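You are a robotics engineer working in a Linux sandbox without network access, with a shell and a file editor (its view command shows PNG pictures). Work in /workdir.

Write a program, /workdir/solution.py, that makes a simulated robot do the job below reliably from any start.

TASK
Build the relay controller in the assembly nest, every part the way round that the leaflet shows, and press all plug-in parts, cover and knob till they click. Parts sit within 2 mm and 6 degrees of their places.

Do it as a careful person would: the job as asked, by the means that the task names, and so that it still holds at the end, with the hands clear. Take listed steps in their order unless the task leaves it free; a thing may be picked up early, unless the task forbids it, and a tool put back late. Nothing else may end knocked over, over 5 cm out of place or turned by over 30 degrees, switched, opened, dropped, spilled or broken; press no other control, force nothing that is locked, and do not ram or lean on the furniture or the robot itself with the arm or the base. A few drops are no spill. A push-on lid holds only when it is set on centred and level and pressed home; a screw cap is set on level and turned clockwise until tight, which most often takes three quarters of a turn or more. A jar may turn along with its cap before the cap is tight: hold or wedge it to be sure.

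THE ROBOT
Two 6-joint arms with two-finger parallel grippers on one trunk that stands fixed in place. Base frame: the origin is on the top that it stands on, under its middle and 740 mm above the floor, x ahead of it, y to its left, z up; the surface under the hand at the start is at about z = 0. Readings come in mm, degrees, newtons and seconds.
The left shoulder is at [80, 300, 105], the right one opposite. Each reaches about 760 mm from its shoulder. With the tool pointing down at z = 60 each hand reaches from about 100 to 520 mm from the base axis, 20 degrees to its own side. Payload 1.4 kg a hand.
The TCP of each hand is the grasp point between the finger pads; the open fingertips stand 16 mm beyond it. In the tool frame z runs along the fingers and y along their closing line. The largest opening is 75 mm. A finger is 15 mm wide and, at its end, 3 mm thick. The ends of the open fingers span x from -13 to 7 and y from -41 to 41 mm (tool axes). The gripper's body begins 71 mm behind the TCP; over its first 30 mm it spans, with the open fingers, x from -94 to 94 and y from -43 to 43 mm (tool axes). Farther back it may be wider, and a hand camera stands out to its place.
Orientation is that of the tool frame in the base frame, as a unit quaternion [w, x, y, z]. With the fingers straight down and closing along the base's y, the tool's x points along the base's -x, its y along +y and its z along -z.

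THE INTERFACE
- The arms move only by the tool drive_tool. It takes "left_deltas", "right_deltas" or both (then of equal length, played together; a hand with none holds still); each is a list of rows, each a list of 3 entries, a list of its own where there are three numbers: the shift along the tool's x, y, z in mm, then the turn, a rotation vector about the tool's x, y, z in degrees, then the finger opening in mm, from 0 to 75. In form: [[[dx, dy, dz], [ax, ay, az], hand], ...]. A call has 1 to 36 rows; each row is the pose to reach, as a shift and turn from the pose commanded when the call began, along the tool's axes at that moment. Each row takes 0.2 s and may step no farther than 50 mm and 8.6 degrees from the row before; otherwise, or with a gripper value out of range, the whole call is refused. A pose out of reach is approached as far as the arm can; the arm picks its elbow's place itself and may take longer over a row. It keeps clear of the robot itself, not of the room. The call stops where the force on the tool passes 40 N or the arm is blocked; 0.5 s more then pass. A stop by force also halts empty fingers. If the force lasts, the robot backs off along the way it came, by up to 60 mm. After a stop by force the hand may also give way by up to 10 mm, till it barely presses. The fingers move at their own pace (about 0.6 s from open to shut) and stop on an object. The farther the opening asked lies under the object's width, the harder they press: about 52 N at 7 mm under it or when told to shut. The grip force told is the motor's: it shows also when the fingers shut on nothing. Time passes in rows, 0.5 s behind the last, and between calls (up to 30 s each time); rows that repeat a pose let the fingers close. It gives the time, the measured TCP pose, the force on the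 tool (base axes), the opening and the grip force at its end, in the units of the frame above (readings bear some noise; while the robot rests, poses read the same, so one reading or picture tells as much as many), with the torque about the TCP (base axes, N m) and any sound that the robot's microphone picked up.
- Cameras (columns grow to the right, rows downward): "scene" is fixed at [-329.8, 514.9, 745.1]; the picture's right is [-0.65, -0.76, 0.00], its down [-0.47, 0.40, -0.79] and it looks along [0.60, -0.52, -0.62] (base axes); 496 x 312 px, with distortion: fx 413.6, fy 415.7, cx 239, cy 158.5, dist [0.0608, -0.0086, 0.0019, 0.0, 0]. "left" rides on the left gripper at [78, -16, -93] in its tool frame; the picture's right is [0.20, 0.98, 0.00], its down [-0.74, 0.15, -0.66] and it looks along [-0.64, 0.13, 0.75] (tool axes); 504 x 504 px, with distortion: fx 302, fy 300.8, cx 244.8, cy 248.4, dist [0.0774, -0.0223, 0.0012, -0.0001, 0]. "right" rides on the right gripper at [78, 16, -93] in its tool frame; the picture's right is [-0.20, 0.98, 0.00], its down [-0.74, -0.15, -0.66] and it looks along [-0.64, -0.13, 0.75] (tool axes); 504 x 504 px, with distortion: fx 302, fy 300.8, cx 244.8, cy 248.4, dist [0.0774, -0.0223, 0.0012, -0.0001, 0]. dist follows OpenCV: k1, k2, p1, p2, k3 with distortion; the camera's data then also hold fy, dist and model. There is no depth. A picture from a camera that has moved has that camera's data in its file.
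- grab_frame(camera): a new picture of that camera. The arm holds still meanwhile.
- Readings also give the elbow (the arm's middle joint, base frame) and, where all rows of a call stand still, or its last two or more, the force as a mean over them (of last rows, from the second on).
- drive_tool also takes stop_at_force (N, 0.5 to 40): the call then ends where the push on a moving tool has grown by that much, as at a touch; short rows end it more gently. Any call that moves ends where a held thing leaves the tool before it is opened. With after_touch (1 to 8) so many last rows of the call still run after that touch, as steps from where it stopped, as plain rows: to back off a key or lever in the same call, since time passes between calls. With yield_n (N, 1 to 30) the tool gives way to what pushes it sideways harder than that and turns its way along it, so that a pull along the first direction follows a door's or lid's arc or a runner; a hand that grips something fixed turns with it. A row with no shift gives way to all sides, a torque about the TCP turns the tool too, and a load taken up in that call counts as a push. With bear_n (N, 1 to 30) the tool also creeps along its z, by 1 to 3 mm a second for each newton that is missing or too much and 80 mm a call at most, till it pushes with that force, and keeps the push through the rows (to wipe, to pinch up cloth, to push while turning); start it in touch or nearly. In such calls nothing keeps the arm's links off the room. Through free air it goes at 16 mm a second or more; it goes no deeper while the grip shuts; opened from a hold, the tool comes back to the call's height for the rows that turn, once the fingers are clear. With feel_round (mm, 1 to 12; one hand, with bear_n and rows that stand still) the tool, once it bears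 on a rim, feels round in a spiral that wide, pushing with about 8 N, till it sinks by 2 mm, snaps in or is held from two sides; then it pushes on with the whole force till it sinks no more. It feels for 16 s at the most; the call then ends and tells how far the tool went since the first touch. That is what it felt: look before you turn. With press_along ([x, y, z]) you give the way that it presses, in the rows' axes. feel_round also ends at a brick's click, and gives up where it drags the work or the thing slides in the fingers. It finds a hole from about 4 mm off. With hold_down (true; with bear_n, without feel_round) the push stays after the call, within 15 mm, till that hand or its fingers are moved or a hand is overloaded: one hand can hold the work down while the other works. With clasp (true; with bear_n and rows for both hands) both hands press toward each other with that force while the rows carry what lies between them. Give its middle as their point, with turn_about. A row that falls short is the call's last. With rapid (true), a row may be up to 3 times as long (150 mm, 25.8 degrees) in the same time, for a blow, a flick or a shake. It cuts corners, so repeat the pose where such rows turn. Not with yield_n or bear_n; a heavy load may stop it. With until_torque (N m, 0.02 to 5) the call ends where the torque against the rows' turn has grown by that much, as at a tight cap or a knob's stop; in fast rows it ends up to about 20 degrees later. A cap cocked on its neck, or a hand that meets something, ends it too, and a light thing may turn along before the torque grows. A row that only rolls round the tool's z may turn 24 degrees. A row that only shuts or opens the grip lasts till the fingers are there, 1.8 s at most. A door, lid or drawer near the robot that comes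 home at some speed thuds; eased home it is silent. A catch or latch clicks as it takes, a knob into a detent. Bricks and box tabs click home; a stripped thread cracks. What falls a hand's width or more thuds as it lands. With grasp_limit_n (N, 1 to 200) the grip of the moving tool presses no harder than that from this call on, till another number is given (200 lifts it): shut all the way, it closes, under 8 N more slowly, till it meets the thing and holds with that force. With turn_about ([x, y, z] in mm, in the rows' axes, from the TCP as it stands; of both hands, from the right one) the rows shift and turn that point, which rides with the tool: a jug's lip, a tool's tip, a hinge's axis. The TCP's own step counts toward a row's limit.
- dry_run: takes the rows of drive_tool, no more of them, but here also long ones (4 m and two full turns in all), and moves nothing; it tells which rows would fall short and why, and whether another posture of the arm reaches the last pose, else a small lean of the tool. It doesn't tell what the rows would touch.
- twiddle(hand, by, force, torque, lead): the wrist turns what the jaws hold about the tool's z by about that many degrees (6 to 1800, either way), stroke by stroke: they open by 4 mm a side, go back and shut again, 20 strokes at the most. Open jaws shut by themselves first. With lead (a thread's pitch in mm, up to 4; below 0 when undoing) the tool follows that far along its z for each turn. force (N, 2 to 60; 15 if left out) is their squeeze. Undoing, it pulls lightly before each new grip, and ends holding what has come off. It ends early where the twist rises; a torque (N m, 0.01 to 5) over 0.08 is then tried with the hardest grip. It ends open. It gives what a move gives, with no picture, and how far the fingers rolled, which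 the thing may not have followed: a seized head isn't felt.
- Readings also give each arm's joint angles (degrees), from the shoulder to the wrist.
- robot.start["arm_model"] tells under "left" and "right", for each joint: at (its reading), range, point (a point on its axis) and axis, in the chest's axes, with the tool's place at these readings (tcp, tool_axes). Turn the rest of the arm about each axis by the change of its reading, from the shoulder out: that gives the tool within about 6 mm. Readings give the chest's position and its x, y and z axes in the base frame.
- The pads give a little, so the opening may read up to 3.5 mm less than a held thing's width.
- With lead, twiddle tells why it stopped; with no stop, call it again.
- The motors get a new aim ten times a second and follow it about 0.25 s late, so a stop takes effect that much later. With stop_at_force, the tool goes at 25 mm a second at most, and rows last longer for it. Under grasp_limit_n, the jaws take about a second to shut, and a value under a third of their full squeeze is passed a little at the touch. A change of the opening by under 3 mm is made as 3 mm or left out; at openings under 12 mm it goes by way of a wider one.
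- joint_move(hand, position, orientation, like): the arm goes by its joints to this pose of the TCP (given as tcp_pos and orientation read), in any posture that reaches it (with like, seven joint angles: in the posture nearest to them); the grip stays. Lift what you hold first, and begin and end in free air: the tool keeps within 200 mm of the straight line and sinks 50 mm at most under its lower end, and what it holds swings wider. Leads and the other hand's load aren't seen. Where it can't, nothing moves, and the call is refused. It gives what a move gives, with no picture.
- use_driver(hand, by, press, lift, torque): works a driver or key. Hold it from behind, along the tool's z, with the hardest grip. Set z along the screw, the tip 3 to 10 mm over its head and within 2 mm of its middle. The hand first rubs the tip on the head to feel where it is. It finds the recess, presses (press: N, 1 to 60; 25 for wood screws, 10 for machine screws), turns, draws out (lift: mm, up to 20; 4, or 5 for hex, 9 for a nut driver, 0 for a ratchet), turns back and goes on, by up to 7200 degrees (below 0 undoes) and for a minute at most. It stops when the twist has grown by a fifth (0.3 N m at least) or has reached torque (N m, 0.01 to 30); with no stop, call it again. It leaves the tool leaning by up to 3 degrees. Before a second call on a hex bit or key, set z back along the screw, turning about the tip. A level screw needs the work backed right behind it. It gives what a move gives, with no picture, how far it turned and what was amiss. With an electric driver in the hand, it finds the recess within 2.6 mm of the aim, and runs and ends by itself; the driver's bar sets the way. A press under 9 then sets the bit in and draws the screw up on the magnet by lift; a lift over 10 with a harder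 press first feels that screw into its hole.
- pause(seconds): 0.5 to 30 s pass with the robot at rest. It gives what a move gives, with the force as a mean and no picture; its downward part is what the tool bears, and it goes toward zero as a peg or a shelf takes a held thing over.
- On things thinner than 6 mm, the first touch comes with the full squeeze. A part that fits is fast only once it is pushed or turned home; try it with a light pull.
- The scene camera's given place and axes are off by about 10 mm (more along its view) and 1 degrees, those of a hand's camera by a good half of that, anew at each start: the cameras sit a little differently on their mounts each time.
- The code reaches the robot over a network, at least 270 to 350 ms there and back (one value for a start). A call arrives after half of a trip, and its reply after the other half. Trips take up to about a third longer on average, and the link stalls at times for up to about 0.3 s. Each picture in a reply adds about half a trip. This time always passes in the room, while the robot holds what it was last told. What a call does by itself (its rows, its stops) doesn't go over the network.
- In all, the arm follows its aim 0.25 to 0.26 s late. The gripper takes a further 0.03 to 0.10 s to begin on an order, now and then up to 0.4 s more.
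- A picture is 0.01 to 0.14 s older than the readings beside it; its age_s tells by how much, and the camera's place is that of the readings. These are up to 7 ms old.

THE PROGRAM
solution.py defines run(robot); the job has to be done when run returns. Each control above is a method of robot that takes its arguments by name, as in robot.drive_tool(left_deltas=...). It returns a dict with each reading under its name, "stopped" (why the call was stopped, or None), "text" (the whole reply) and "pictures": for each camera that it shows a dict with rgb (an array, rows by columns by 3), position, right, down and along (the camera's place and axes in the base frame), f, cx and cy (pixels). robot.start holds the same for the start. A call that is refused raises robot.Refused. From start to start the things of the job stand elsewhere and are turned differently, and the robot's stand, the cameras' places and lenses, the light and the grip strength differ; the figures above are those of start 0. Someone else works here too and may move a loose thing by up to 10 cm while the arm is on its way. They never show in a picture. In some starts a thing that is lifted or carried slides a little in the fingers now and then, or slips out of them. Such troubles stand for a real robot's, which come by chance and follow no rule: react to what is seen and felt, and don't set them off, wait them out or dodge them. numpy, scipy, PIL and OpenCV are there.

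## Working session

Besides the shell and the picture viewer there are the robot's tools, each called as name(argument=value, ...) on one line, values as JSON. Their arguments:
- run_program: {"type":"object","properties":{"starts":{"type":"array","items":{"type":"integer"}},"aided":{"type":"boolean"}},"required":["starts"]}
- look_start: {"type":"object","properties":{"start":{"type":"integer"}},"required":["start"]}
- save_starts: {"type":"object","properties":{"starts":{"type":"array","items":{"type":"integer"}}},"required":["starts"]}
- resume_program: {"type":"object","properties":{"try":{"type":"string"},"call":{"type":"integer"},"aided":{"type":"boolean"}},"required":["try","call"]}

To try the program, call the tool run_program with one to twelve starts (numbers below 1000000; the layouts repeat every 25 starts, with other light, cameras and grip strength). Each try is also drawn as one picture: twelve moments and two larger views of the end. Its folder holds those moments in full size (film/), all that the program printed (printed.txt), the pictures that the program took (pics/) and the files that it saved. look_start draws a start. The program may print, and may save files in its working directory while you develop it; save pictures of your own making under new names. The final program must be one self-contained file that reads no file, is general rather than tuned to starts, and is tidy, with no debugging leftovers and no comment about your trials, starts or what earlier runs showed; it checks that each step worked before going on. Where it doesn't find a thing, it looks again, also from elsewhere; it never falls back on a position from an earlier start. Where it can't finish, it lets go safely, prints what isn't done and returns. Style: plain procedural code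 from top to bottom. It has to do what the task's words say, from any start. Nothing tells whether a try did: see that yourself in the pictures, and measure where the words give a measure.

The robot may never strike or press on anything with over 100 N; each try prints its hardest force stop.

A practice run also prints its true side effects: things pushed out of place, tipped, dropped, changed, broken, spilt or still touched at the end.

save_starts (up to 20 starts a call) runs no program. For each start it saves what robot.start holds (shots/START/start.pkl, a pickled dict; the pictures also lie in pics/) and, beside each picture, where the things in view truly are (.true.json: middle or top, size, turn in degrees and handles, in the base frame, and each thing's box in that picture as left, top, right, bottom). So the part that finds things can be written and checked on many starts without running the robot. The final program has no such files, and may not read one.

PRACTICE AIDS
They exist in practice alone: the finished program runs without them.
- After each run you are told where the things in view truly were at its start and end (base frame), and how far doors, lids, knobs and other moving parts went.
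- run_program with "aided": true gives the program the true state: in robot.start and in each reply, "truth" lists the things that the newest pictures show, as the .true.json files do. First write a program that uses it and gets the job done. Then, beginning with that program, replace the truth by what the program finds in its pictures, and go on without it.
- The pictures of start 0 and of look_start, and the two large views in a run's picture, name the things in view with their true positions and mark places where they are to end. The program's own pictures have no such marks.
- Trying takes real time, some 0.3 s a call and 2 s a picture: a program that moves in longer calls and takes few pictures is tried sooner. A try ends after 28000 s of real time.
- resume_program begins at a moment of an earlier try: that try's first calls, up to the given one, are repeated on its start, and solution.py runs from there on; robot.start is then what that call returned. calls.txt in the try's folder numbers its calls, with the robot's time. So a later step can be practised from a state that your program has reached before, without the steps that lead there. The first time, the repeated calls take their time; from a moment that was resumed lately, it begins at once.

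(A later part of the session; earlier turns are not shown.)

View /workdir/v/m0.png

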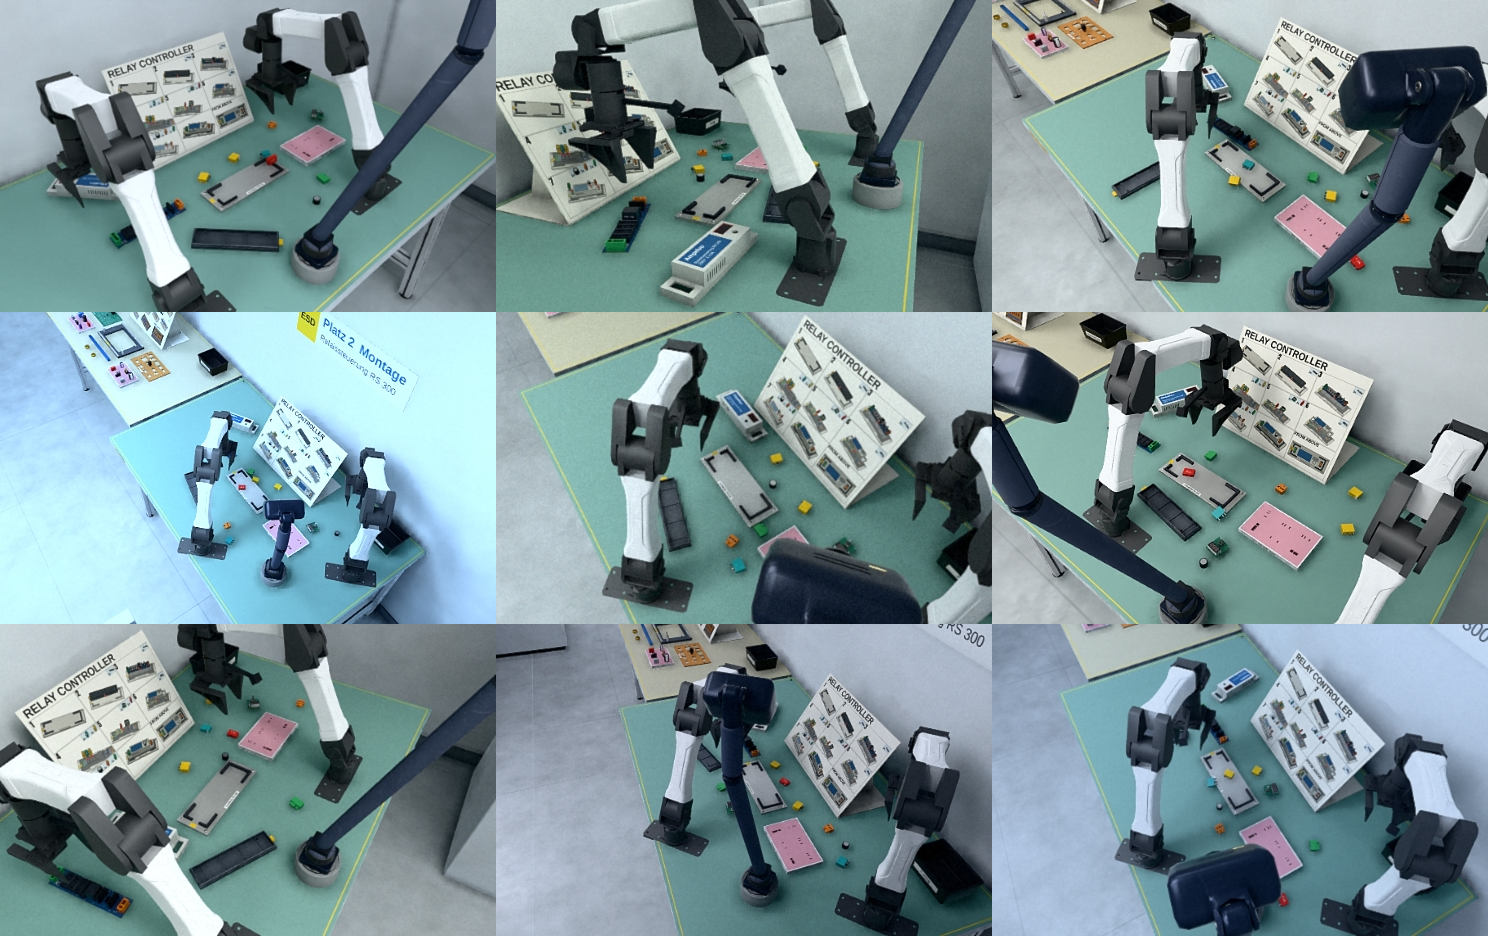

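View /workdir/v/m1.png

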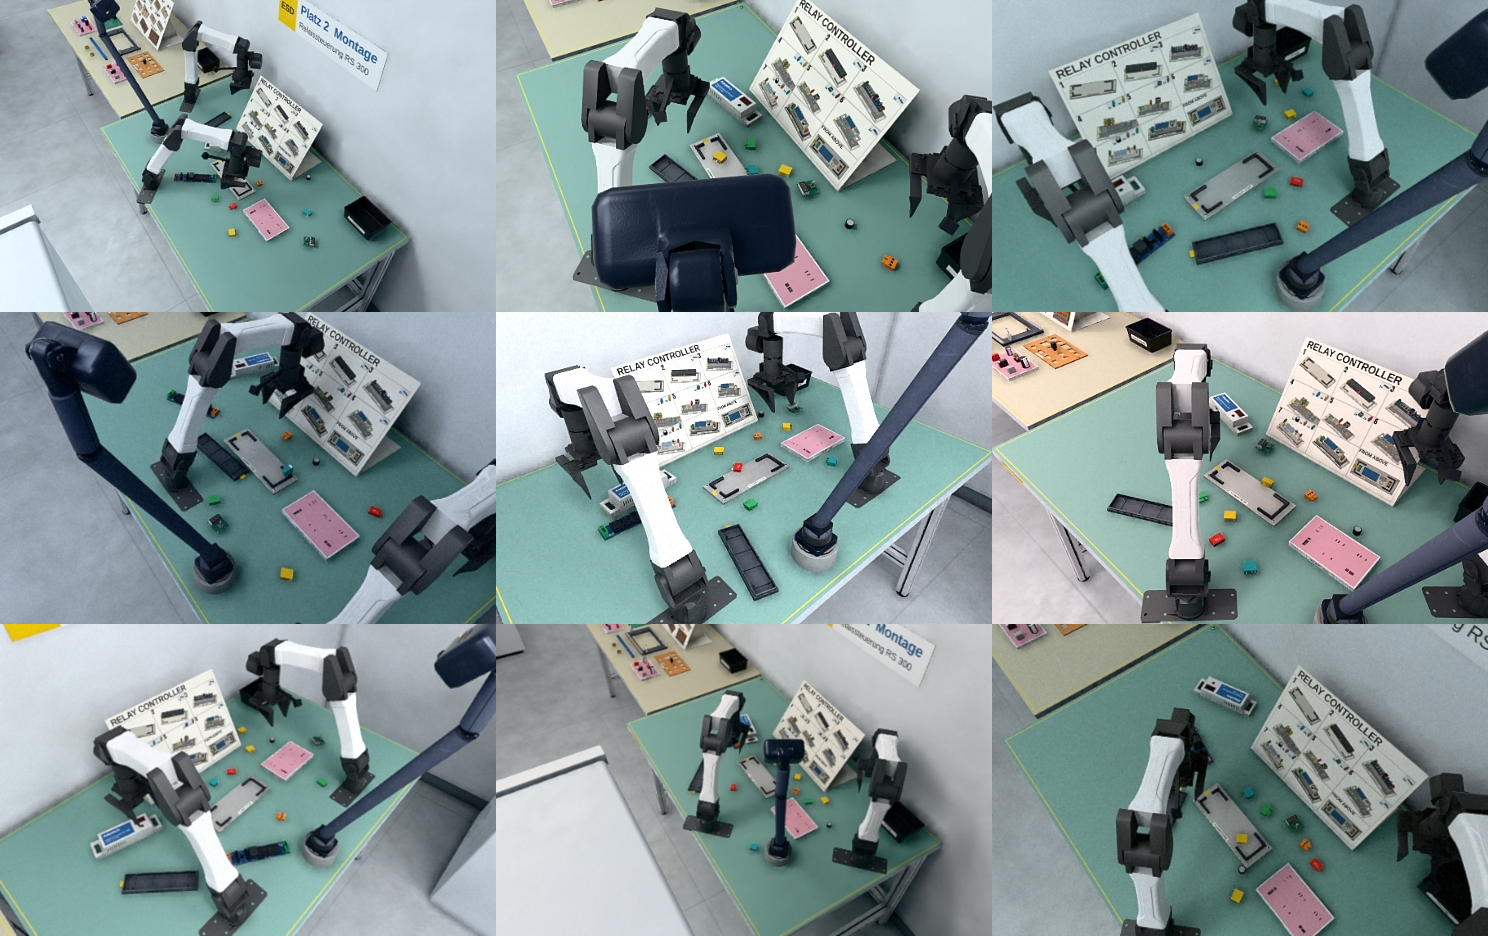

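View /workdir/v/m2.png

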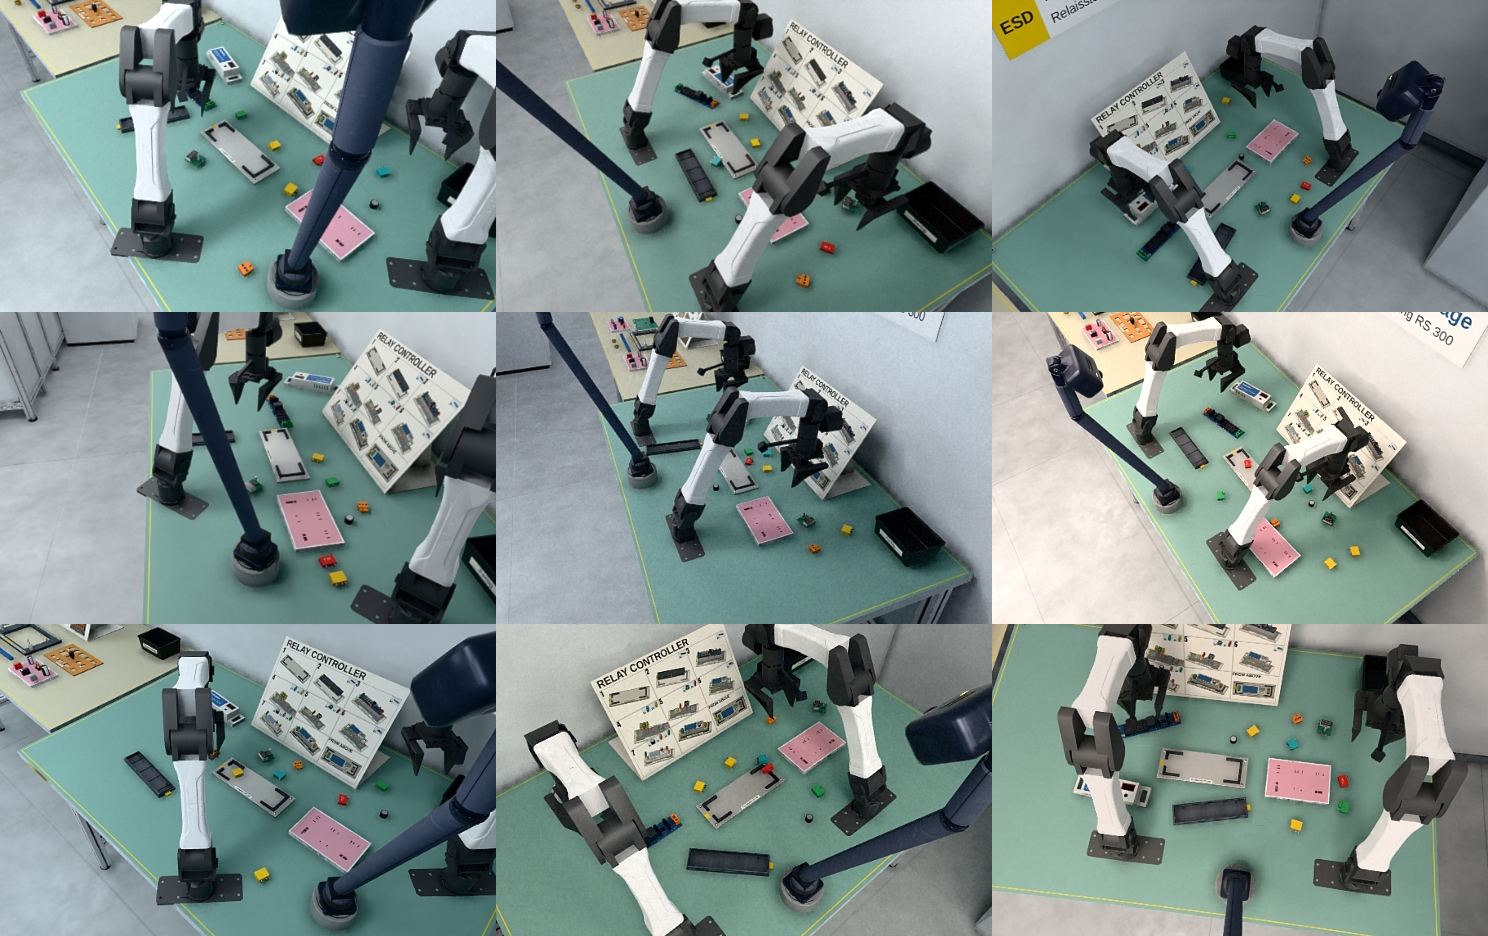

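```bash
cd /workdir; which gcc cc g++ clang
python3 - <<'E'
import pickle,numpy as np
np.set_printoptions(precision=2,suppress=True,linewidth=200)
for n in list(range(0,27,2))+[50]:
    d=pickle.load(open(f'/workdir/shots/{n}/start.pkl','rb'))
    for c in ['scene','left','right']:
        p=d['pictures'][c]
        print(n,c,p['rgb'].shape,p['position'],p['f'],p['fy'],p['cx'],p['cy'],np.round(p['dist'],3).tolist())
    print(d['arm_model']['left']['point'][:2],d['arm_model']['right']['point'][:2],d['chest position'],d['left_tcp_pos'],d['right_tcp_pos'])
E
```

```text
0 scene (312, 496, 3) [-329.8  514.9  745.1] 413.6 415.7 239.0 158.5 [0.061, -0.009, 0.002, 0.0, 0.0]
0 left (504, 504, 3) [322.6 280.6 210.5] 302.0 300.8 244.8 248.4 [0.077, -0.022, 0.001, -0.0, 0.0]
0 right (504, 504, 3) [ 325.  -280.8  213.8] 302.0 300.8 244.8 248.4 [0.077, -0.022, 0.001, -0.0, 0.0]
[[60.0, 300.0, -40.9], [80.0, 299.8, 0.0]] [[60.0, -300.0, -40.9], [80.0, -299.8, 0.0]] [-0.1, 0.2, 105.0] [399.2, 296.2, 116.6] [398.9, -296.4, 119.0]
2 scene (312, 496, 3) [-422.   146.5  861.2] 405.6 407.6 239.0 158.5 [0.061, -0.009, 0.002, 0.0, 0.0]
2 left (504, 504, 3) [323.2 280.8 211.5] 302.0 300.8 244.8 248.4 [0.077, -0.022, 0.001, -0.0, 0.0]
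2 right (504, 504, 3) [ 230.4 -281.4  219.6] 302.0 300.8 244.8 248.4 [0.077, -0.022, 0.001, -0.0, 0.0]
[[60.0, 300.0, -40.9], [80.0, 299.8, 0.0]] [[60.0, -300.0, -40.9], [80.0, -299.8, 0.0]] [-0.1, -0.1, 105.1] [398.6, 296.2, 118.3] [306.6, -297.0, 125.1]
4 scene (312, 496, 3) [-211.6   39.1  952.8] 420.5 422.6 239.0 158.5 [0.061, -0.009, 0.002, 0.0, 0.0]
4 left (504, 504, 3) [322.  280.8 212.4] 302.0 300.8 244.8 248.4 [0.077, -0.022, 0.001, -0.0, 0.0]
4 right (504, 504, 3) [ 231.6 -282.8  218.6] 302.0 300.8 244.8 248.4 [0.077, -0.022, 0.001, -0.0, 0.0]
[[60.0, 300.0, -40.9], [80.0, 299.8, 0.0]] [[60.0, -300.0, -40.9], [80.0, -299.8, 0.0]] [0.1, 0.1, 105.0] [397.3, 296.2, 118.5] [308.0, -297.2, 124.4]
6 scene (312, 496, 3) [-100.8  540.8  845.9] 420.5 422.6 239.0 158.5 [0.061, -0.009, 0.002, 0.0, 0.0]
6 left (504, 504, 3) [323.4 280.9 202.4] 302.0 300.8 244.8 248.4 [0.077, -0.022, 0.001, -0.0, 0.0]
6 right (504, 504, 3) [ 324.4 -281.   213.8] 302.0 300.8 244.8 248.4 [0.077, -0.022, 0.001, -0.0, 0.0]
[[60.0, 300.0, -40.9], [80.0, 299.8, 0.0]] [[60.0, -300.0, -40.9], [80.0, -299.9, 0.0]] [-0.1, -0.1, 105.0] [400.5, 296.3, 109.0] [399.0, -296.4, 118.9]
8 scene (312, 496, 3) [-212.5   -7.1  988.5] 351.9 353.7 239.0 158.5 [0.061, -0.009, 0.002, 0.0, 0.0]
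8 left (504, 504, 3) [323.  281.4 213.4] 302.0 300.8 244.8 248.4 [0.077, -0.022, 0.001, -0.0, 0.0]
8 right (504, 504, 3) [ 231.6 -281.4  218.9] 302.0 300.8 244.8 248.4 [0.077, -0.022, 0.001, -0.0, 0.0]
[[60.0, 300.0, -40.9], [80.0, 299.8, 0.0]] [[60.0, -300.0, -40.9], [80.0, -299.8, 0.0]] [0.0, 0.0, 104.9] [399.4, 296.4, 120.2] [307.1, -297.0, 125.1]
10 scene (312, 496, 3) [-220.4  -41.5  870. ] 420.5 422.6 239.0 158.5 [0.061, -0.009, 0.002, 0.0, 0.0]
10 left (504, 504, 3) [322.2 281.5 218. ] 302.0 300.8 244.8 248.4 [0.077, -0.022, 0.001, -0.0, 0.0]
10 right (504, 504, 3) [ 230.1 -281.4  223.5] 302.0 300.8 244.8 248.4 [0.077, -0.022, 0.001, -0.0, 0.0]
[[60.0, 300.0, -40.9], [80.0, 299.8, 0.0]] [[60.0, -300.0, -40.9], [80.0, -299.8, 0.0]] [-0.1, -0.2, 105.0] [398.8, 296.7, 124.1] [302.8, -296.9, 127.4]
12 scene (312, 496, 3) [-209.9 -413.1  957.5] 420.5 422.6 239.0 158.5 [0.061, -0.009, 0.002, 0.0, 0.0]
12 left (504, 504, 3) [322.3 281.1 208.3] 302.0 300.8 244.8 248.4 [0.077, -0.022, 0.001, -0.0, 0.0]
12 right (504, 504, 3) [ 322.8 -282.   217. ] 302.0 300.8 244.8 248.4 [0.077, -0.022, 0.001, -0.0, 0.0]
[[60.0, 300.0, -40.9], [80.0, 299.8, 0.0]] [[60.0, -300.0, -40.9], [80.0, -299.9, 0.0]] [-0.2, 0.1, 105.0] [398.2, 296.0, 114.1] [396.3, -296.8, 121.6]
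14 scene (312, 496, 3) [-385.9  234.   836.7] 420.5 422.6 239.0 158.5 [0.061, -0.009, 0.002, 0.0, 0.0]
14 left (504, 504, 3) [323.  280.9 208.1] 302.0 300.8 244.8 248.4 [0.077, -0.022, 0.001, -0.0, 0.0]
14 right (504, 504, 3) [ 221.4 -226.5  222.8] 302.0 300.8 244.8 248.4 [0.077, -0.022, 0.001, -0.0, 0.0]
[[60.0, 300.0, -40.9], [80.0, 299.9, 0.0]] [[60.0, -300.0, -40.9], [79.6, -296.1, 0.0]] [0.1, -0.1, 105.1] [399.2, 296.5, 114.0] [295.5, -243.7, 126.8]
16 scene (312, 496, 3) [-872.2  -67.8 1391.4] 420.5 422.6 239.0 158.5 [0.061, -0.009, 0.002, 0.0, 0.0]
16 left (504, 504, 3) [321.5 281.2 213.7] 302.0 300.8 244.8 248.4 [0.077, -0.022, 0.001, -0.0, 0.0]
16 right (504, 504, 3) [ 231.5 -280.5  220.4] 302.0 300.8 244.8 248.4 [0.077, -0.022, 0.001, -0.0, 0.0]
[[60.0, 300.0, -40.9], [80.0, 299.8, 0.0]] [[60.0, -300.0, -40.9], [80.0, -299.8, 0.0]] [0.2, -0.0, 105.0] [397.1, 296.5, 119.0] [306.0, -296.6, 126.0]
18 scene (312, 496, 3) [-395.7   70.2  760.4] 389.3 391.3 239.0 158.5 [0.061, -0.009, 0.002, 0.0, 0.0]
18 left (504, 504, 3) [320.9 281.6 213.4] 302.0 300.8 244.8 248.4 [0.077, -0.022, 0.001, -0.0, 0.0]
18 right (504, 504, 3) [ 231.6 -282.6  219.4] 302.0 300.8 244.8 248.4 [0.077, -0.022, 0.001, -0.0, 0.0]
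[[60.0, 300.0, -40.9], [80.0, 299.8, 0.0]] [[60.0, -300.0, -40.9], [80.0, -299.8, 0.0]] [0.1, -0.1, 105.1] [395.3, 296.9, 118.6] [306.8, -297.5, 125.1]
20 scene (312, 496, 3) [-253.7  633.1 1198.2] 420.5 422.6 239.0 158.5 [0.061, -0.009, 0.002, 0.0, 0.0]
20 left (504, 504, 3) [323.4 281.4 207.5] 302.0 300.8 244.8 248.4 [0.077, -0.022, 0.001, -0.0, 0.0]
20 right (504, 504, 3) [ 323.7 -281.8  214.3] 302.0 300.8 244.8 248.4 [0.077, -0.022, 0.001, -0.0, 0.0]
[[60.0, 300.0, -40.9], [80.0, 299.9, 0.0]] [[60.0, -300.0, -40.9], [80.0, -299.8, 0.0]] [-0.1, 0.1, 104.9] [399.5, 296.7, 113.8] [398.4, -296.3, 119.0]
22 scene (312, 496, 3) [ -106.4 -1162.3   915.6] 420.5 422.6 239.0 158.5 [0.061, -0.009, 0.002, 0.0, 0.0]
22 left (504, 504, 3) [321.4 280.5 206.6] 302.0 300.8 244.8 248.4 [0.077, -0.022, 0.001, -0.0, 0.0]
22 right (504, 504, 3) [ 324.5 -280.6  213.9] 302.0 300.8 244.8 248.4 [0.077, -0.022, 0.001, -0.0, 0.0]
[[60.0, 300.0, -40.9], [80.0, 299.8, 0.0]] [[60.0, -300.0, -40.9], [80.0, -299.8, 0.0]] [0.1, -0.2, 104.9] [397.2, 296.1, 112.2] [398.9, -296.5, 118.8]
24 scene (312, 496, 3) [-376.6  229.1  830.2] 384.4 386.4 239.0 158.5 [0.061, -0.009, 0.002, 0.0, 0.0]
24 left (504, 504, 3) [322.2 280.4 212.9] 302.0 300.8 244.8 248.4 [0.077, -0.022, 0.001, -0.0, 0.0]
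24 right (504, 504, 3) [ 231.  -280.7  219.2] 302.0 300.8 244.8 248.4 [0.077, -0.022, 0.001, -0.0, 0.0]
[[60.0, 300.0, -40.9], [80.0, 299.8, 0.0]] [[60.0, -300.0, -40.9], [80.0, -299.8, 0.0]] [0.2, 0.1, 105.1] [397.8, 296.1, 118.8] [307.6, -296.8, 125.1]
26 scene (312, 496, 3) [ -22.    18.2 1015.5] 375.8 377.6 239.0 158.5 [0.061, -0.009, 0.002, 0.0, 0.0]
26 left (504, 504, 3) [322.9 281.  207.6] 302.0 300.8 244.8 248.4 [0.077, -0.022, 0.001, -0.0, 0.0]
26 right (504, 504, 3) [ 322.8 -281.2  216.7] 302.0 300.8 244.8 248.4 [0.077, -0.022, 0.001, -0.0, 0.0]
[[60.0, 300.0, -40.9], [80.0, 299.8, 0.0]] [[60.0, -300.0, -40.9], [80.0, -299.8, 0.0]] [0.1, 0.0, 105.0] [399.1, 296.2, 113.8] [396.0, -296.0, 121.4]
50 scene (312, 496, 3) [-240.8  909.2  978.9] 420.5 422.6 239.0 158.5 [0.061, -0.009, 0.002, 0.0, 0.0]
50 left (504, 504, 3) [322.5 280.6 210.5] 302.0 300.8 244.8 248.4 [0.077, -0.022, 0.001, -0.0, 0.0]
50 right (504, 504, 3) [ 324.8 -280.5  214. ] 302.0 300.8 244.8 248.4 [0.077, -0.022, 0.001, -0.0, 0.0]
[[60.0, 300.0, -40.9], [80.0, 299.8, 0.0]] [[60.0, -300.0, -40.9], [80.0, -299.8, 0.0]] [0.0, -0.1, 104.9] [398.8, 296.1, 116.6] [399.2, -296.7, 119.1]which: no gcc in (/usr/local/sbin:/usr/local/bin:/usr/sbin:/usr/bin:/sbin:/bin)
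which: no cc in (/usr/local/sbin:/usr/local/bin:/usr/sbin:/usr/bin:/sbin:/bin)
which: no g++ in (/usr/local/sbin:/usr/local/bin:/usr/sbin:/usr/bin:/sbin:/bin)
which: no clang in (/usr/local/sbin:/usr/local/bin:/usr/sbin:/usr/bin:/sbin:/bin)
```

```bash
cd /workdir; mkdir -p dev; cat > dev/kin.py <<'E'
import numpy as np
from scipy.spatial.transform import Rotation as Rot
def rx(a):
    c,s=np.cos(a),np.sin(a); return np.array([[1,0,0],[0,c,-s],[0,s,c]])
def ry(a):
    c,s=np.cos(a),np.sin(a); return np.array([[c,0,s],[0,1,0],[-s,0,c]])
def rz(a):
    c,s=np.cos(a),np.sin(a); return np.array([[c,-s,0],[s,c,0],[0,0,1]])
def pose(R=None,p=(0,0,0)):
    T=np.eye(4)
    if R is not None: T[:3,:3]=R
    T[:3,3]=p; return T
def inv(T):
    return pose(T[:3,:3].T,-T[:3,:3].T@T[:3,3])
SIDE={'left':1,'right':-1}
PAR=np.array([20,105,264,-60,245,74,44.2,166.0])
LO=np.radians([-148,-88,2,-88,2,-118]); HI=np.radians([173,118,175,88,178,118])
def fk(hand,q,par=None,links=False):
    a,h,l1,fx,fz,l3,tx,tz=PAR if par is None else par
    s=SIDE[hand]
    R=rz(-s*q[0]); p0=np.array([60,300*s,h])+R@[a,0,0]
    R=R@ry(q[1]); p1=p0+R@[0,0,l1]
    R=R@ry(q[2]); p2=p1+R@[fx,0,fz]
    R=R@ry(q[3]); p3=p2+R@[0,0,l3]
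    R=R@rx(-s*(q[4]-np.pi/2))@rz(-s*q[5])
    T=pose(R,p3+R@[tx,0,tz])
    return (T,[p0,p1,p2,p3]) if links else T
def ik(hand,T):
    a,h,l1,fx,fz,l3,tx,tz=PAR; s=SIDE[hand]
    R=T[:3,:3]; w=T[:3,3]-R@[tx,0,tz]-[60,300*s,h]
    az=np.arctan2(w[1],w[0]); M=rz(-az)@R
    tot=np.arctan2(M[0,2],M[2,2]); b=np.arcsin(np.clip(-M[1,2],-1,1)); c=np.arctan2(M[1,0],M[1,1])
    r=np.hypot(w[0],w[1])-a-l3*np.sin(tot); z=w[2]-l3*np.cos(tot)
    l2=np.hypot(fx,fz); k=(r*r+z*z-l1*l1-l2*l2)/(2*l1*l2)
    if abs(k)>1: return None
    e=np.arccos(k); q2=np.arctan2(r,z)-np.arctan2(l2*np.sin(e),l1+l2*np.cos(e)); q3=e-np.arctan2(fx,fz)
    q4=(tot-q2-q3+np.pi)%(2*np.pi)-np.pi
    return np.array([-s*az,q2,q3,q4,np.pi/2-s*b,-s*c])
def margin(q):
    return -1 if q is None else np.degrees(min((q-LO).min(),(HI-q).min()))
def tcp(r,hand):
    w,x,y,z=r[hand+'_orientation']
    return pose(Rot.from_quat([x,y,z,w]).as_matrix(),r[hand+'_tcp_pos'])
def joints(r,hand):
    return np.radians(np.delete(np.array(r[hand+'_joint angles'],float),2))
def campose(p):
    R=np.stack([p['right'],p['down'],p['along']],1); u,_,vt=np.linalg.svd(R)
    return pose(u@vt,p['position'])
def quat(T):
    x,y,z,w=Rot.from_matrix(T[:3,:3]).as_quat(); return [float(w),float(x),float(y),float(z)]
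def rv(R): return np.degrees(Rot.from_matrix(R[:3,:3]).as_rotvec())
E
cd dev; python3 - <<'E'
import pickle,numpy as np
from kin import *
from scipy.optimize import least_squares
np.set_printoptions(precision=3,suppress=True,linewidth=200)
D=[pickle.load(open(f'/workdir/shots/{n}/start.pkl','rb')) for n in range(27)]
def res(par):
    o=[]
    for d in D:
        for h in SIDE:
            m=d['arm_model'][h]; q=np.radians(np.delete(m['at'],2))
            T,L=fk(h,q,par,True)
            o+=list(T[:3,3]-m['tcp']-[0,0,105]); o+=list(L[1]-m['point'][3]-[0,0,105]); o+=list(L[2]-m['point'][4]-[0,0,105])
            o+=list((L[3]-m['point'][5]-[0,0,105])@T[:3,2:3])
    return np.array(o)
r=least_squares(res,PAR); print(r.x,np.abs(r.fun).max())
for h in SIDE:
    X=[]
    for d in D:
        m=d['arm_model'][h]; q=np.radians(np.delete(m['at'],2))
        T=fk(h,q,r.x); 
        C=inv(T)@campose(d['pictures'][h]); X.append(np.r_[C[:3,3],C[:3,:3].ravel()])
    print(rv(inv(T)@tcp(d,h)),np.degrees(ik(h,T)-q))
    print(np.mean(X,0),np.std(X,0))
E
```

```text
[ 19.987 105.021 264.02  -59.998 245.009  73.995  43.999 166.301] 0.08518499102399346
[-0.031 -0.055  0.032] [ 0.     0.047 -0.008 -0.039 -0.     0.   ]
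[ 77.443 -16.    -92.678   0.203  -0.739  -0.643   0.979   0.153   0.133  -0.     -0.656   0.754] [0.286 0.32  0.208 0.001 0.001 0.001 0.    0.001 0.001 0.001 0.001 0.001]
[-0.037 -0.08  -0.076] [ 0.     0.044 -0.003 -0.041 -0.     0.   ]
[ 77.37   15.951 -92.728  -0.203  -0.739  -0.643   0.979  -0.153  -0.133  -0.     -0.656   0.754] [0.557 0.619 0.164 0.001 0.001 0.001 0.    0.001 0.001 0.001 0.001 0.001]
```

```bash
cd /workdir; sed -i 's/44.2,166.0/44.0,166.3/' dev/kin.py; cat >> dev/kin.py <<'E'
def _mount(s):
    R=np.array([[0.2027*s,-0.7387,-0.6428],[0.9792,0.1529*s,0.1330*s],[0,-0.6564,0.7544]]); u,_,vt=np.linalg.svd(R)
    return pose(u@vt,[77.5,-16*s,-92.8])
MOUNT={'left':_mount(1),'right':_mount(-1)}
def tool(p,yaw=0,pitch=0,roll=0):
    """tool pose: heading yaw, pitched forward by pitch, rolled about own z (deg)"""
    return pose(rz(np.radians(yaw))@ry(np.pi-np.radians(pitch))@rz(np.radians(roll)),p)
E
cat > dev/h.py <<'E'
import pickle,time,numpy as np
from kin import *
np.set_printoptions(precision=2,suppress=True,linewidth=200)
class H:
    def __init__(s,robot):
        s.r=robot; s.log=[('start',{},robot.start)]; s.last=robot.start; s.cmd={h:tcp(robot.start,h) for h in SIDE}; s.open={h:75 for h in SIDE}
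    def call(s,name,**k):
        t=time.time()
        try: r=getattr(s.r,name)(**k)
        except s.r.Refused as e:
            print('REFUSED',name,e); return None
        s.log.append((name,k,r))
        if 'left_tcp_pos' in r: s.last=r
        s.dt=time.time()-t
        return r
    def jm(s,hand,T,quiet=False):
        q=ik(hand,T)
        if margin(q)<1: print('no ik',hand,T[:3,3],None if q is None else np.degrees(q)); return None
        r=s.call('joint_move',hand=hand,position=[float(x) for x in T[:3,3]],orientation=quat(T),like=[float(x) for x in np.insert(np.degrees(q),2,0)])
        if r is None: return r
        s.cmd[hand]=T
        if not quiet: s.rep(hand,'jm')
        return r
    def rep(s,hand,tag=''):
        r=s.last; T=s.cmd[hand]; M=tcp(r,hand); q=ik(hand,T)
        print(tag,len(s.log)-1,hand,'t',r['t'],'real %.1f'%s.dt,'cmd',T[:3,3],'err',M[:3,3]-T[:3,3],rv(M@inv(T)),'dq',None if q is None else np.degrees(joints(r,hand)-q),'F',r[hand+'_contact_force'],'gap',r[hand+'_finger_gap'],r['stopped'] or '',list(r.get('pictures') or []))
    def pic(s,cam):
        r=s.call('grab_frame',camera=cam); print('pic',len(s.log)-1,cam,'real %.1f'%s.dt); return r['pictures'][cam]
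    def rows(s,hand,Ts,op=None):
        C=inv(s.cmd[hand]); op=s.open[hand] if op is None else op
        return [[[float(x) for x in (C@T)[:3,3]],[float(x) for x in rv(C@T)],float(op)] for T in Ts]
    def line(s,hand,T,op=None,step=30,ang=7,hold=0,**k):
        A=s.cmd[hand]; w=rv(inv(A)@T)
        n=int(max(1,np.ceil(np.linalg.norm(T[:3,3]-A[:3,3])/step),np.ceil(np.linalg.norm(w)/ang)))
        Ts=[pose(A[:3,:3]@Rot.from_rotvec(np.radians(w)*(i+1)/n).as_matrix(),A[:3,3]+(T[:3,3]-A[:3,3])*(i+1)/n) for i in range(n)]+[T]*hold
        r=s.call('drive_tool',**{hand+'_deltas':s.rows(hand,Ts,op)},**k)
        if r is None: return r
        s.cmd[hand]=T
        if op is not None: s.open[hand]=op
        s.rep(hand,'ln'); return r
    def save(s,name='log.pkl'):
        pickle.dump(s.log,open(name,'wb'))
E
cat > solution.py <<'E'
import sys,os
sys.path.insert(0,'/workdir/dev')
from h import *
def run(robot):
    print(os.getcwd())
    h=H(robot)
    print(robot.start.keys())
    r=h.jm('right',tool([300,-296,220]))
    print(r['text']); print(r.keys())
    r=h.jm('left',tool([300,296,220]))
    r=h.line('left',tool([300,296,240]))
    print(r['text']); print(r.keys())
    for y in (-200,-90):
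        for x,z in ((500,290),(465,220),(430,150)):
            h.jm('right',tool([x,y,z],10,55))
            h.pic('right')
    h.jm('right',tool([300,-296,220]))
    for x,z in ((500,290),(465,220),(430,150)):
        h.jm('left',tool([x,40,z],-10,55))
        r=h.pic('left')
    print(h.log[-1][2]['text']); print(h.log[-1][2].get('truth'))
    h.save()
E
```

```text
(no output)
```

run_program(starts=[0], aided=true)

```text
start 0: the program crashed; ended at 0 s after 0 calls; force stops 0; side effects: none; picture: runs/004_start0/film.png
truly, at the start (base frame, mm): dark grey housing base middle [164.0, 83.0, 7.0], turned 46.0 degrees; blue main board middle [350.0, 210.0, 13.0], turned -90.0 degrees; yellow plug-in relay middle [393.0, 7.0, 7.0], turned -144.0 degrees; teal plug-in relay middle [355.0, -190.0, 13.0], turned 0.0 degrees; yellow plug-in relay middle [411.0, -112.0, 7.0], turned 19.0 degrees; red fuse carrier middle [311.0, -173.0, 23.0], turned 170.0 degrees; green terminal plug middle [175.0, -241.0, 7.0], turned -100.0 degrees; orange terminal plug middle [461.0, -321.0, 7.0], turned 106.0 degrees; small display board middle [401.0, -479.0, 18.0], turned -52.0 degrees; pale grey housing cover middle [560.0, 268.0, 20.0], turned 42.0 degrees; black knob middle [128.0, -157.0, 8.0], turned 67.0 degrees; foam kit tray middle [300.0, -340.0, 7.0], turned -90.0 degrees; controller leaflet middle [616.0, -87.0, 133.0], turned -89.0 degrees; finished goods bin middle [635.0, -570.0, 30.0], turned -90.0 degrees
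truly, at the end (base frame, mm): dark grey housing base middle [164.0, 83.0, 7.0], turned 46.0 degrees; blue main board middle [350.0, 210.0, 13.0], turned -90.0 degrees; yellow plug-in relay middle [393.0, 7.0, 7.0], turned -144.0 degrees; teal plug-in relay middle [355.0, -190.0, 13.0], turned 0.0 degrees; yellow plug-in relay middle [411.0, -112.0, 7.0], turned 19.0 degrees; red fuse carrier middle [311.0, -173.0, 23.0], turned 170.0 degrees; green terminal plug middle [175.0, -241.0, 7.0], turned -100.0 degrees; orange terminal plug middle [461.0, -321.0, 7.0], turned 106.0 degrees; small display board middle [401.0, -479.0, 18.0], turned -52.0 degrees; pale grey housing cover middle [560.0, 268.0, 20.0], turned 42.0 degrees; black knob middle [128.0, -157.0, 8.0], turned 67.0 degrees; foam kit tray middle [300.0, -340.0, 7.0], turned -90.0 degrees; controller leaflet middle [616.0, -87.0, 133.0], turned -89.0 degrees; finished goods bin middle [635.0, -570.0, 30.0], turned -90.0 degrees
/workdir/runs/004_start0
dict_keys(['stopped', 'text', 't', 'left_tcp_pos', 'left_orientation', 'left_contact_force', 'left_ft_torque', 'left_finger_gap', 'left_grip_force', 'left_joint angles', 'left_elbow', 'right_tcp_pos', 'right_orientation', 'right_contact_force', 'right_ft_torque', 'right_finger_gap', 'right_grip_force', 'right_joint angles', 'right_elbow', 'chest position', 'chest axes', 'truth', 'pictures', 'arm_model'])
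no ik right [ 300. -296.  220.] [ 0.81  6.42 75.71 97.86 90.    0.81]
Traceback (most recent call last):
  File "solution.py", line 9, in run
    print(r['text']); print(r.keys())
          ~^^^^^^^^
TypeError: 'NoneType' object is not subscriptable
```

```bash
cd /workdir; cat > solution.py <<'E'
import sys,os
sys.path.insert(0,'/workdir/dev')
from h import *
def run(robot):
    h=H(robot)
    r=h.jm('right',tool([320,-296,220],0,20))
    print(r['text']); print(r.keys())
    r=h.jm('left',tool([320,296,220],0,20))
    r=h.line('left',tool([320,296,240],0,20))
    print(r['text']); print(r.keys())
    for y in (-200,-90):
        for x,z in ((540,290),(500,220),(460,150)):
            h.jm('right',tool([x,y,z],10,55))
            h.pic('right')
    h.jm('right',tool([320,-296,220],0,20))
    for x,z in ((540,290),(500,220),(460,150)):
        h.jm('left',tool([x,40,z],-10,55))
        r=h.pic('left')
    print(h.log[-1][2]['text']); print(h.log[-1][2].get('truth'))
    h.save()
E
cd dev; python3 - <<'E'
from h import *
for hand,T in [('right',tool([320,-296,220],0,20))]+[('right',tool([x,y,z],10,55)) for y in (-200,-90) for x,z in ((540,290),(500,220),(460,150))]+[('left',tool([x,40,z],-10,55)) for x,z in ((540,290),(500,220),(460,150))]:
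    q=ik(hand,T); print(np.degrees(q),margin(q),(T@MOUNT[hand])[:3,3])
E
```

```text
[ 0.94 -7.58 89.42 78.16 90.32  0.88] 9.838556299296418 [ 215.43 -280.    280.7 ]
[12.29 15.16 64.24 45.63 91.87  1.31] 42.37033535089158 [ 418.58 -205.16  279.74]
[13.72  1.92 96.13 27.   93.05  2.13] 60.99744239610944 [ 378.58 -205.16  209.74]
[ 15.52  -5.93 119.64  11.41  94.52   3.17] 55.360432047697046 [ 338.58 -205.16  139.74]
[ 27.23  26.4   47.99  51.86 104.04  10.08] 36.144990049708255 [418.58 -95.16 279.74]
[ 29.97  11.4   85.1   30.18 106.25  11.78] 57.81983042518574 [378.58 -95.16 209.74]
[ 33.27   4.37 108.97  13.98 108.88  13.86] 66.03321968443645 [338.58 -95.16 139.74]
[ 33.    38.12  28.14  61.   108.67  13.68] 26.13702294476093 [418.58  45.16 279.74]
[ 36.05  18.04  76.39  33.5  111.09  15.66] 54.49611083457315 [378.58  45.16 209.74]
[ 39.63  10.96 101.08  16.81 113.89  18.07] 64.1111863468228 [338.58  45.16 139.74]
```

run_program(starts=[0], aided=true)

```text
start 0: the program ran to its end; ended at 23 s after 22 calls; force stops 0; side effects: none; picture: runs/005_start0/film.png
truly, at the start (base frame, mm): dark grey housing base middle [164.0, 83.0, 7.0], turned 46.0 degrees; blue main board middle [350.0, 210.0, 13.0], turned -90.0 degrees; yellow plug-in relay middle [393.0, 7.0, 7.0], turned -144.0 degrees; teal plug-in relay middle [355.0, -190.0, 13.0], turned 0.0 degrees; yellow plug-in relay middle [411.0, -112.0, 7.0], turned 19.0 degrees; red fuse carrier middle [311.0, -173.0, 23.0], turned 170.0 degrees; green terminal plug middle [175.0, -241.0, 7.0], turned -100.0 degrees; orange terminal plug middle [461.0, -321.0, 7.0], turned 106.0 degrees; small display board middle [401.0, -479.0, 18.0], turned -52.0 degrees; pale grey housing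 cover middle [560.0, 268.0, 20.0], turned 42.0 degrees; black knob middle [128.0, -157.0, 8.0], turned 67.0 degrees; foam kit tray middle [300.0, -340.0, 7.0], turned -90.0 degrees; controller leaflet middle [616.0, -87.0, 133.0], turned -89.0 degrees; finished goods bin middle [635.0, -570.0, 30.0], turned -90.0 degrees
truly, at the end (base frame, mm): dark grey housing base middle [164.0, 83.0, 7.0], turned 46.0 degrees; blue main board middle [350.0, 210.0, 13.0], turned -90.0 degrees; yellow plug-in relay middle [393.0, 7.0, 7.0], turned -144.0 degrees; teal plug-in relay middle [355.0, -190.0, 13.0], turned 0.0 degrees; yellow plug-in relay middle [411.0, -112.0, 7.0], turned 19.0 degrees; red fuse carrier middle [311.0, -173.0, 23.0], turned 170.0 degrees; green terminal plug middle [175.0, -241.0, 7.0], turned -100.0 degrees; orange terminal plug middle [461.0, -321.0, 7.0], turned 106.0 degrees; small display board middle [401.0, -479.0, 18.0], turned -52.0 degrees; pale grey housing cover middle [560.0, 268.0, 20.0], turned 42.0 degrees; black knob middle [128.0, -157.0, 8.0], turned 67.0 degrees; controller leaflet middle [616.0, -87.0, 133.0], turned -89.0 degrees; foam kit tray middle [300.0, -340.0, 7.0], turned -90.0 degrees
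0.28  0.18 -0.06  0.58  0.32] F [1.5, -0.1, 0.3] gap 75.0  []
jm 17 left t 18.2 real 2.1 cmd [540.  40. 290.] err [ 1.2 -2.7  1.8] [-0.29 -0.62 -0.47] dq [ 0.1  -0.22  0.46 -1.   -0.17 -0.28] F [-4.8, 3.9, -4.9] gap 75.0  []
pic 18 left real 1.5
jm 19 left t 20.2 real 1.2 cmd [500.  40. 220.] err [ 2.1 -1.1  3.2] [ 0.   -0.14 -0.21] dq [-0.15  0.46 -1.09  0.4  -0.19 -0.26] F [2.6, -1.8, 1.6] gap 75.0  []
pic 20 left real 1.3
jm 21 left t 22.0 real 1.3 cmd [460.  40. 150.] err [ 1.2 -0.2 -1.7] [ 0.35  0.35 -0.31] dq [-0.13  0.54 -0.48  0.39 -0.29 -0.27] F [3.7, -1.1, 0.7] gap 75.0  []
pic 22 left real 1.8
taken
[{'name': 'dark grey housing base', 'centre': [164.0, 83.0, 7.0], 'size': [213.0, 56.0, 14.0], 'yaw': 46.0, 'tilt': 0, 'foot_top_z': [0.0, 14.0]}, {'name': 'blue main board', 'centre': [350.0, 210.0, 13.0], 'size': [192.0, 44.0, 27.0], 'yaw': -90.0, 'tilt': 0, 'foot_top_z': [0.0, 27.0]}, {'name': 'yellow plug-in relay', 'centre': [393.0, 7.0, 7.0], 'size': [13.0, 29.0, 30.0], 'yaw': -144.0, 'tilt': 90, 'foot_top_z': [0.0, 13.0]}, {'name': 'teal plug-in relay', 'centre': [355.0, -190.0, 13.0], 'size': [13.0, 29.0, 30.0], 'yaw': 0.0, 'tilt': 76, 'foot_top_z': [-1.0, 27.0]}, {'name': 'yellow plug-in relay', 'centre': [411.0, -112.0, 7.0], 'size': [13.0, 29.0, 30.0], 'yaw': 19.0, 'tilt': 90, 'foot_top_z': [0.0, 13.0]}, {'name': 'red fuse carrier', 'centre': [311.0, -173.0, 23.0], 'size': [10.0, 32.0, 27.0], 'yaw': 170.0, 'tilt': 8, 'foot_top_z': [7.0, 39.0]}, {'name': 'green terminal plug', 'centre': [175.0, -241.0, 7.0], 'size': [13.0, 31.0, 27.0], 'yaw': -100.0, 'tilt': 90, 'foot_top_z': [0.0, 13.0]}, {'name': 'orange terminal plug', 'centre': [461.0, -321.0, 7.0], 'size': [13.0, 24.0, 27.0], 'yaw': 106.0, 'tilt': 90, 'foot_top_z': [0.0, 13.0]}, {'name': 'small display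 board', 'centre': [401.0, -479.0, 18.0], 'size': [40.0, 44.0, 35.0], 'yaw': -52.0, 'tilt': 0, 'foot_top_z': [0.0, 35.0]}, {'name': 'pale grey housing cover', 'centre': [560.0, 268.0, 20.0], 'size': [204.0, 56.0, 39.0], 'yaw': 42.0, 'tilt': 0, 'foot_top_z': [0.0, 39.0]}, {'name': 'black knob', 'centre': [128.0, -157.0, 8.0], 'size': [20.0, 20.0, 16.0], 'yaw': 67.0, 'tilt': 0, 'foot_top_z': [0.0, 16.0]}, {'name': 'controller leaflet', 'centre': [616.0, -87.0, 133.0], 'size': [420.0, 193.0, 265.0], 'yaw': -89.0, 'tilt': 0, 'foot_top_z': [0.0, 265.0]}, {'name': 'foam kit tray', 'centre': [300.0, -340.0, 7.0], 'size': [176.0, 112.0, 14.0], 'yaw': -90.0, 'tilt': 0, 'foot_top_z': [0.0, 14.0]}]
```

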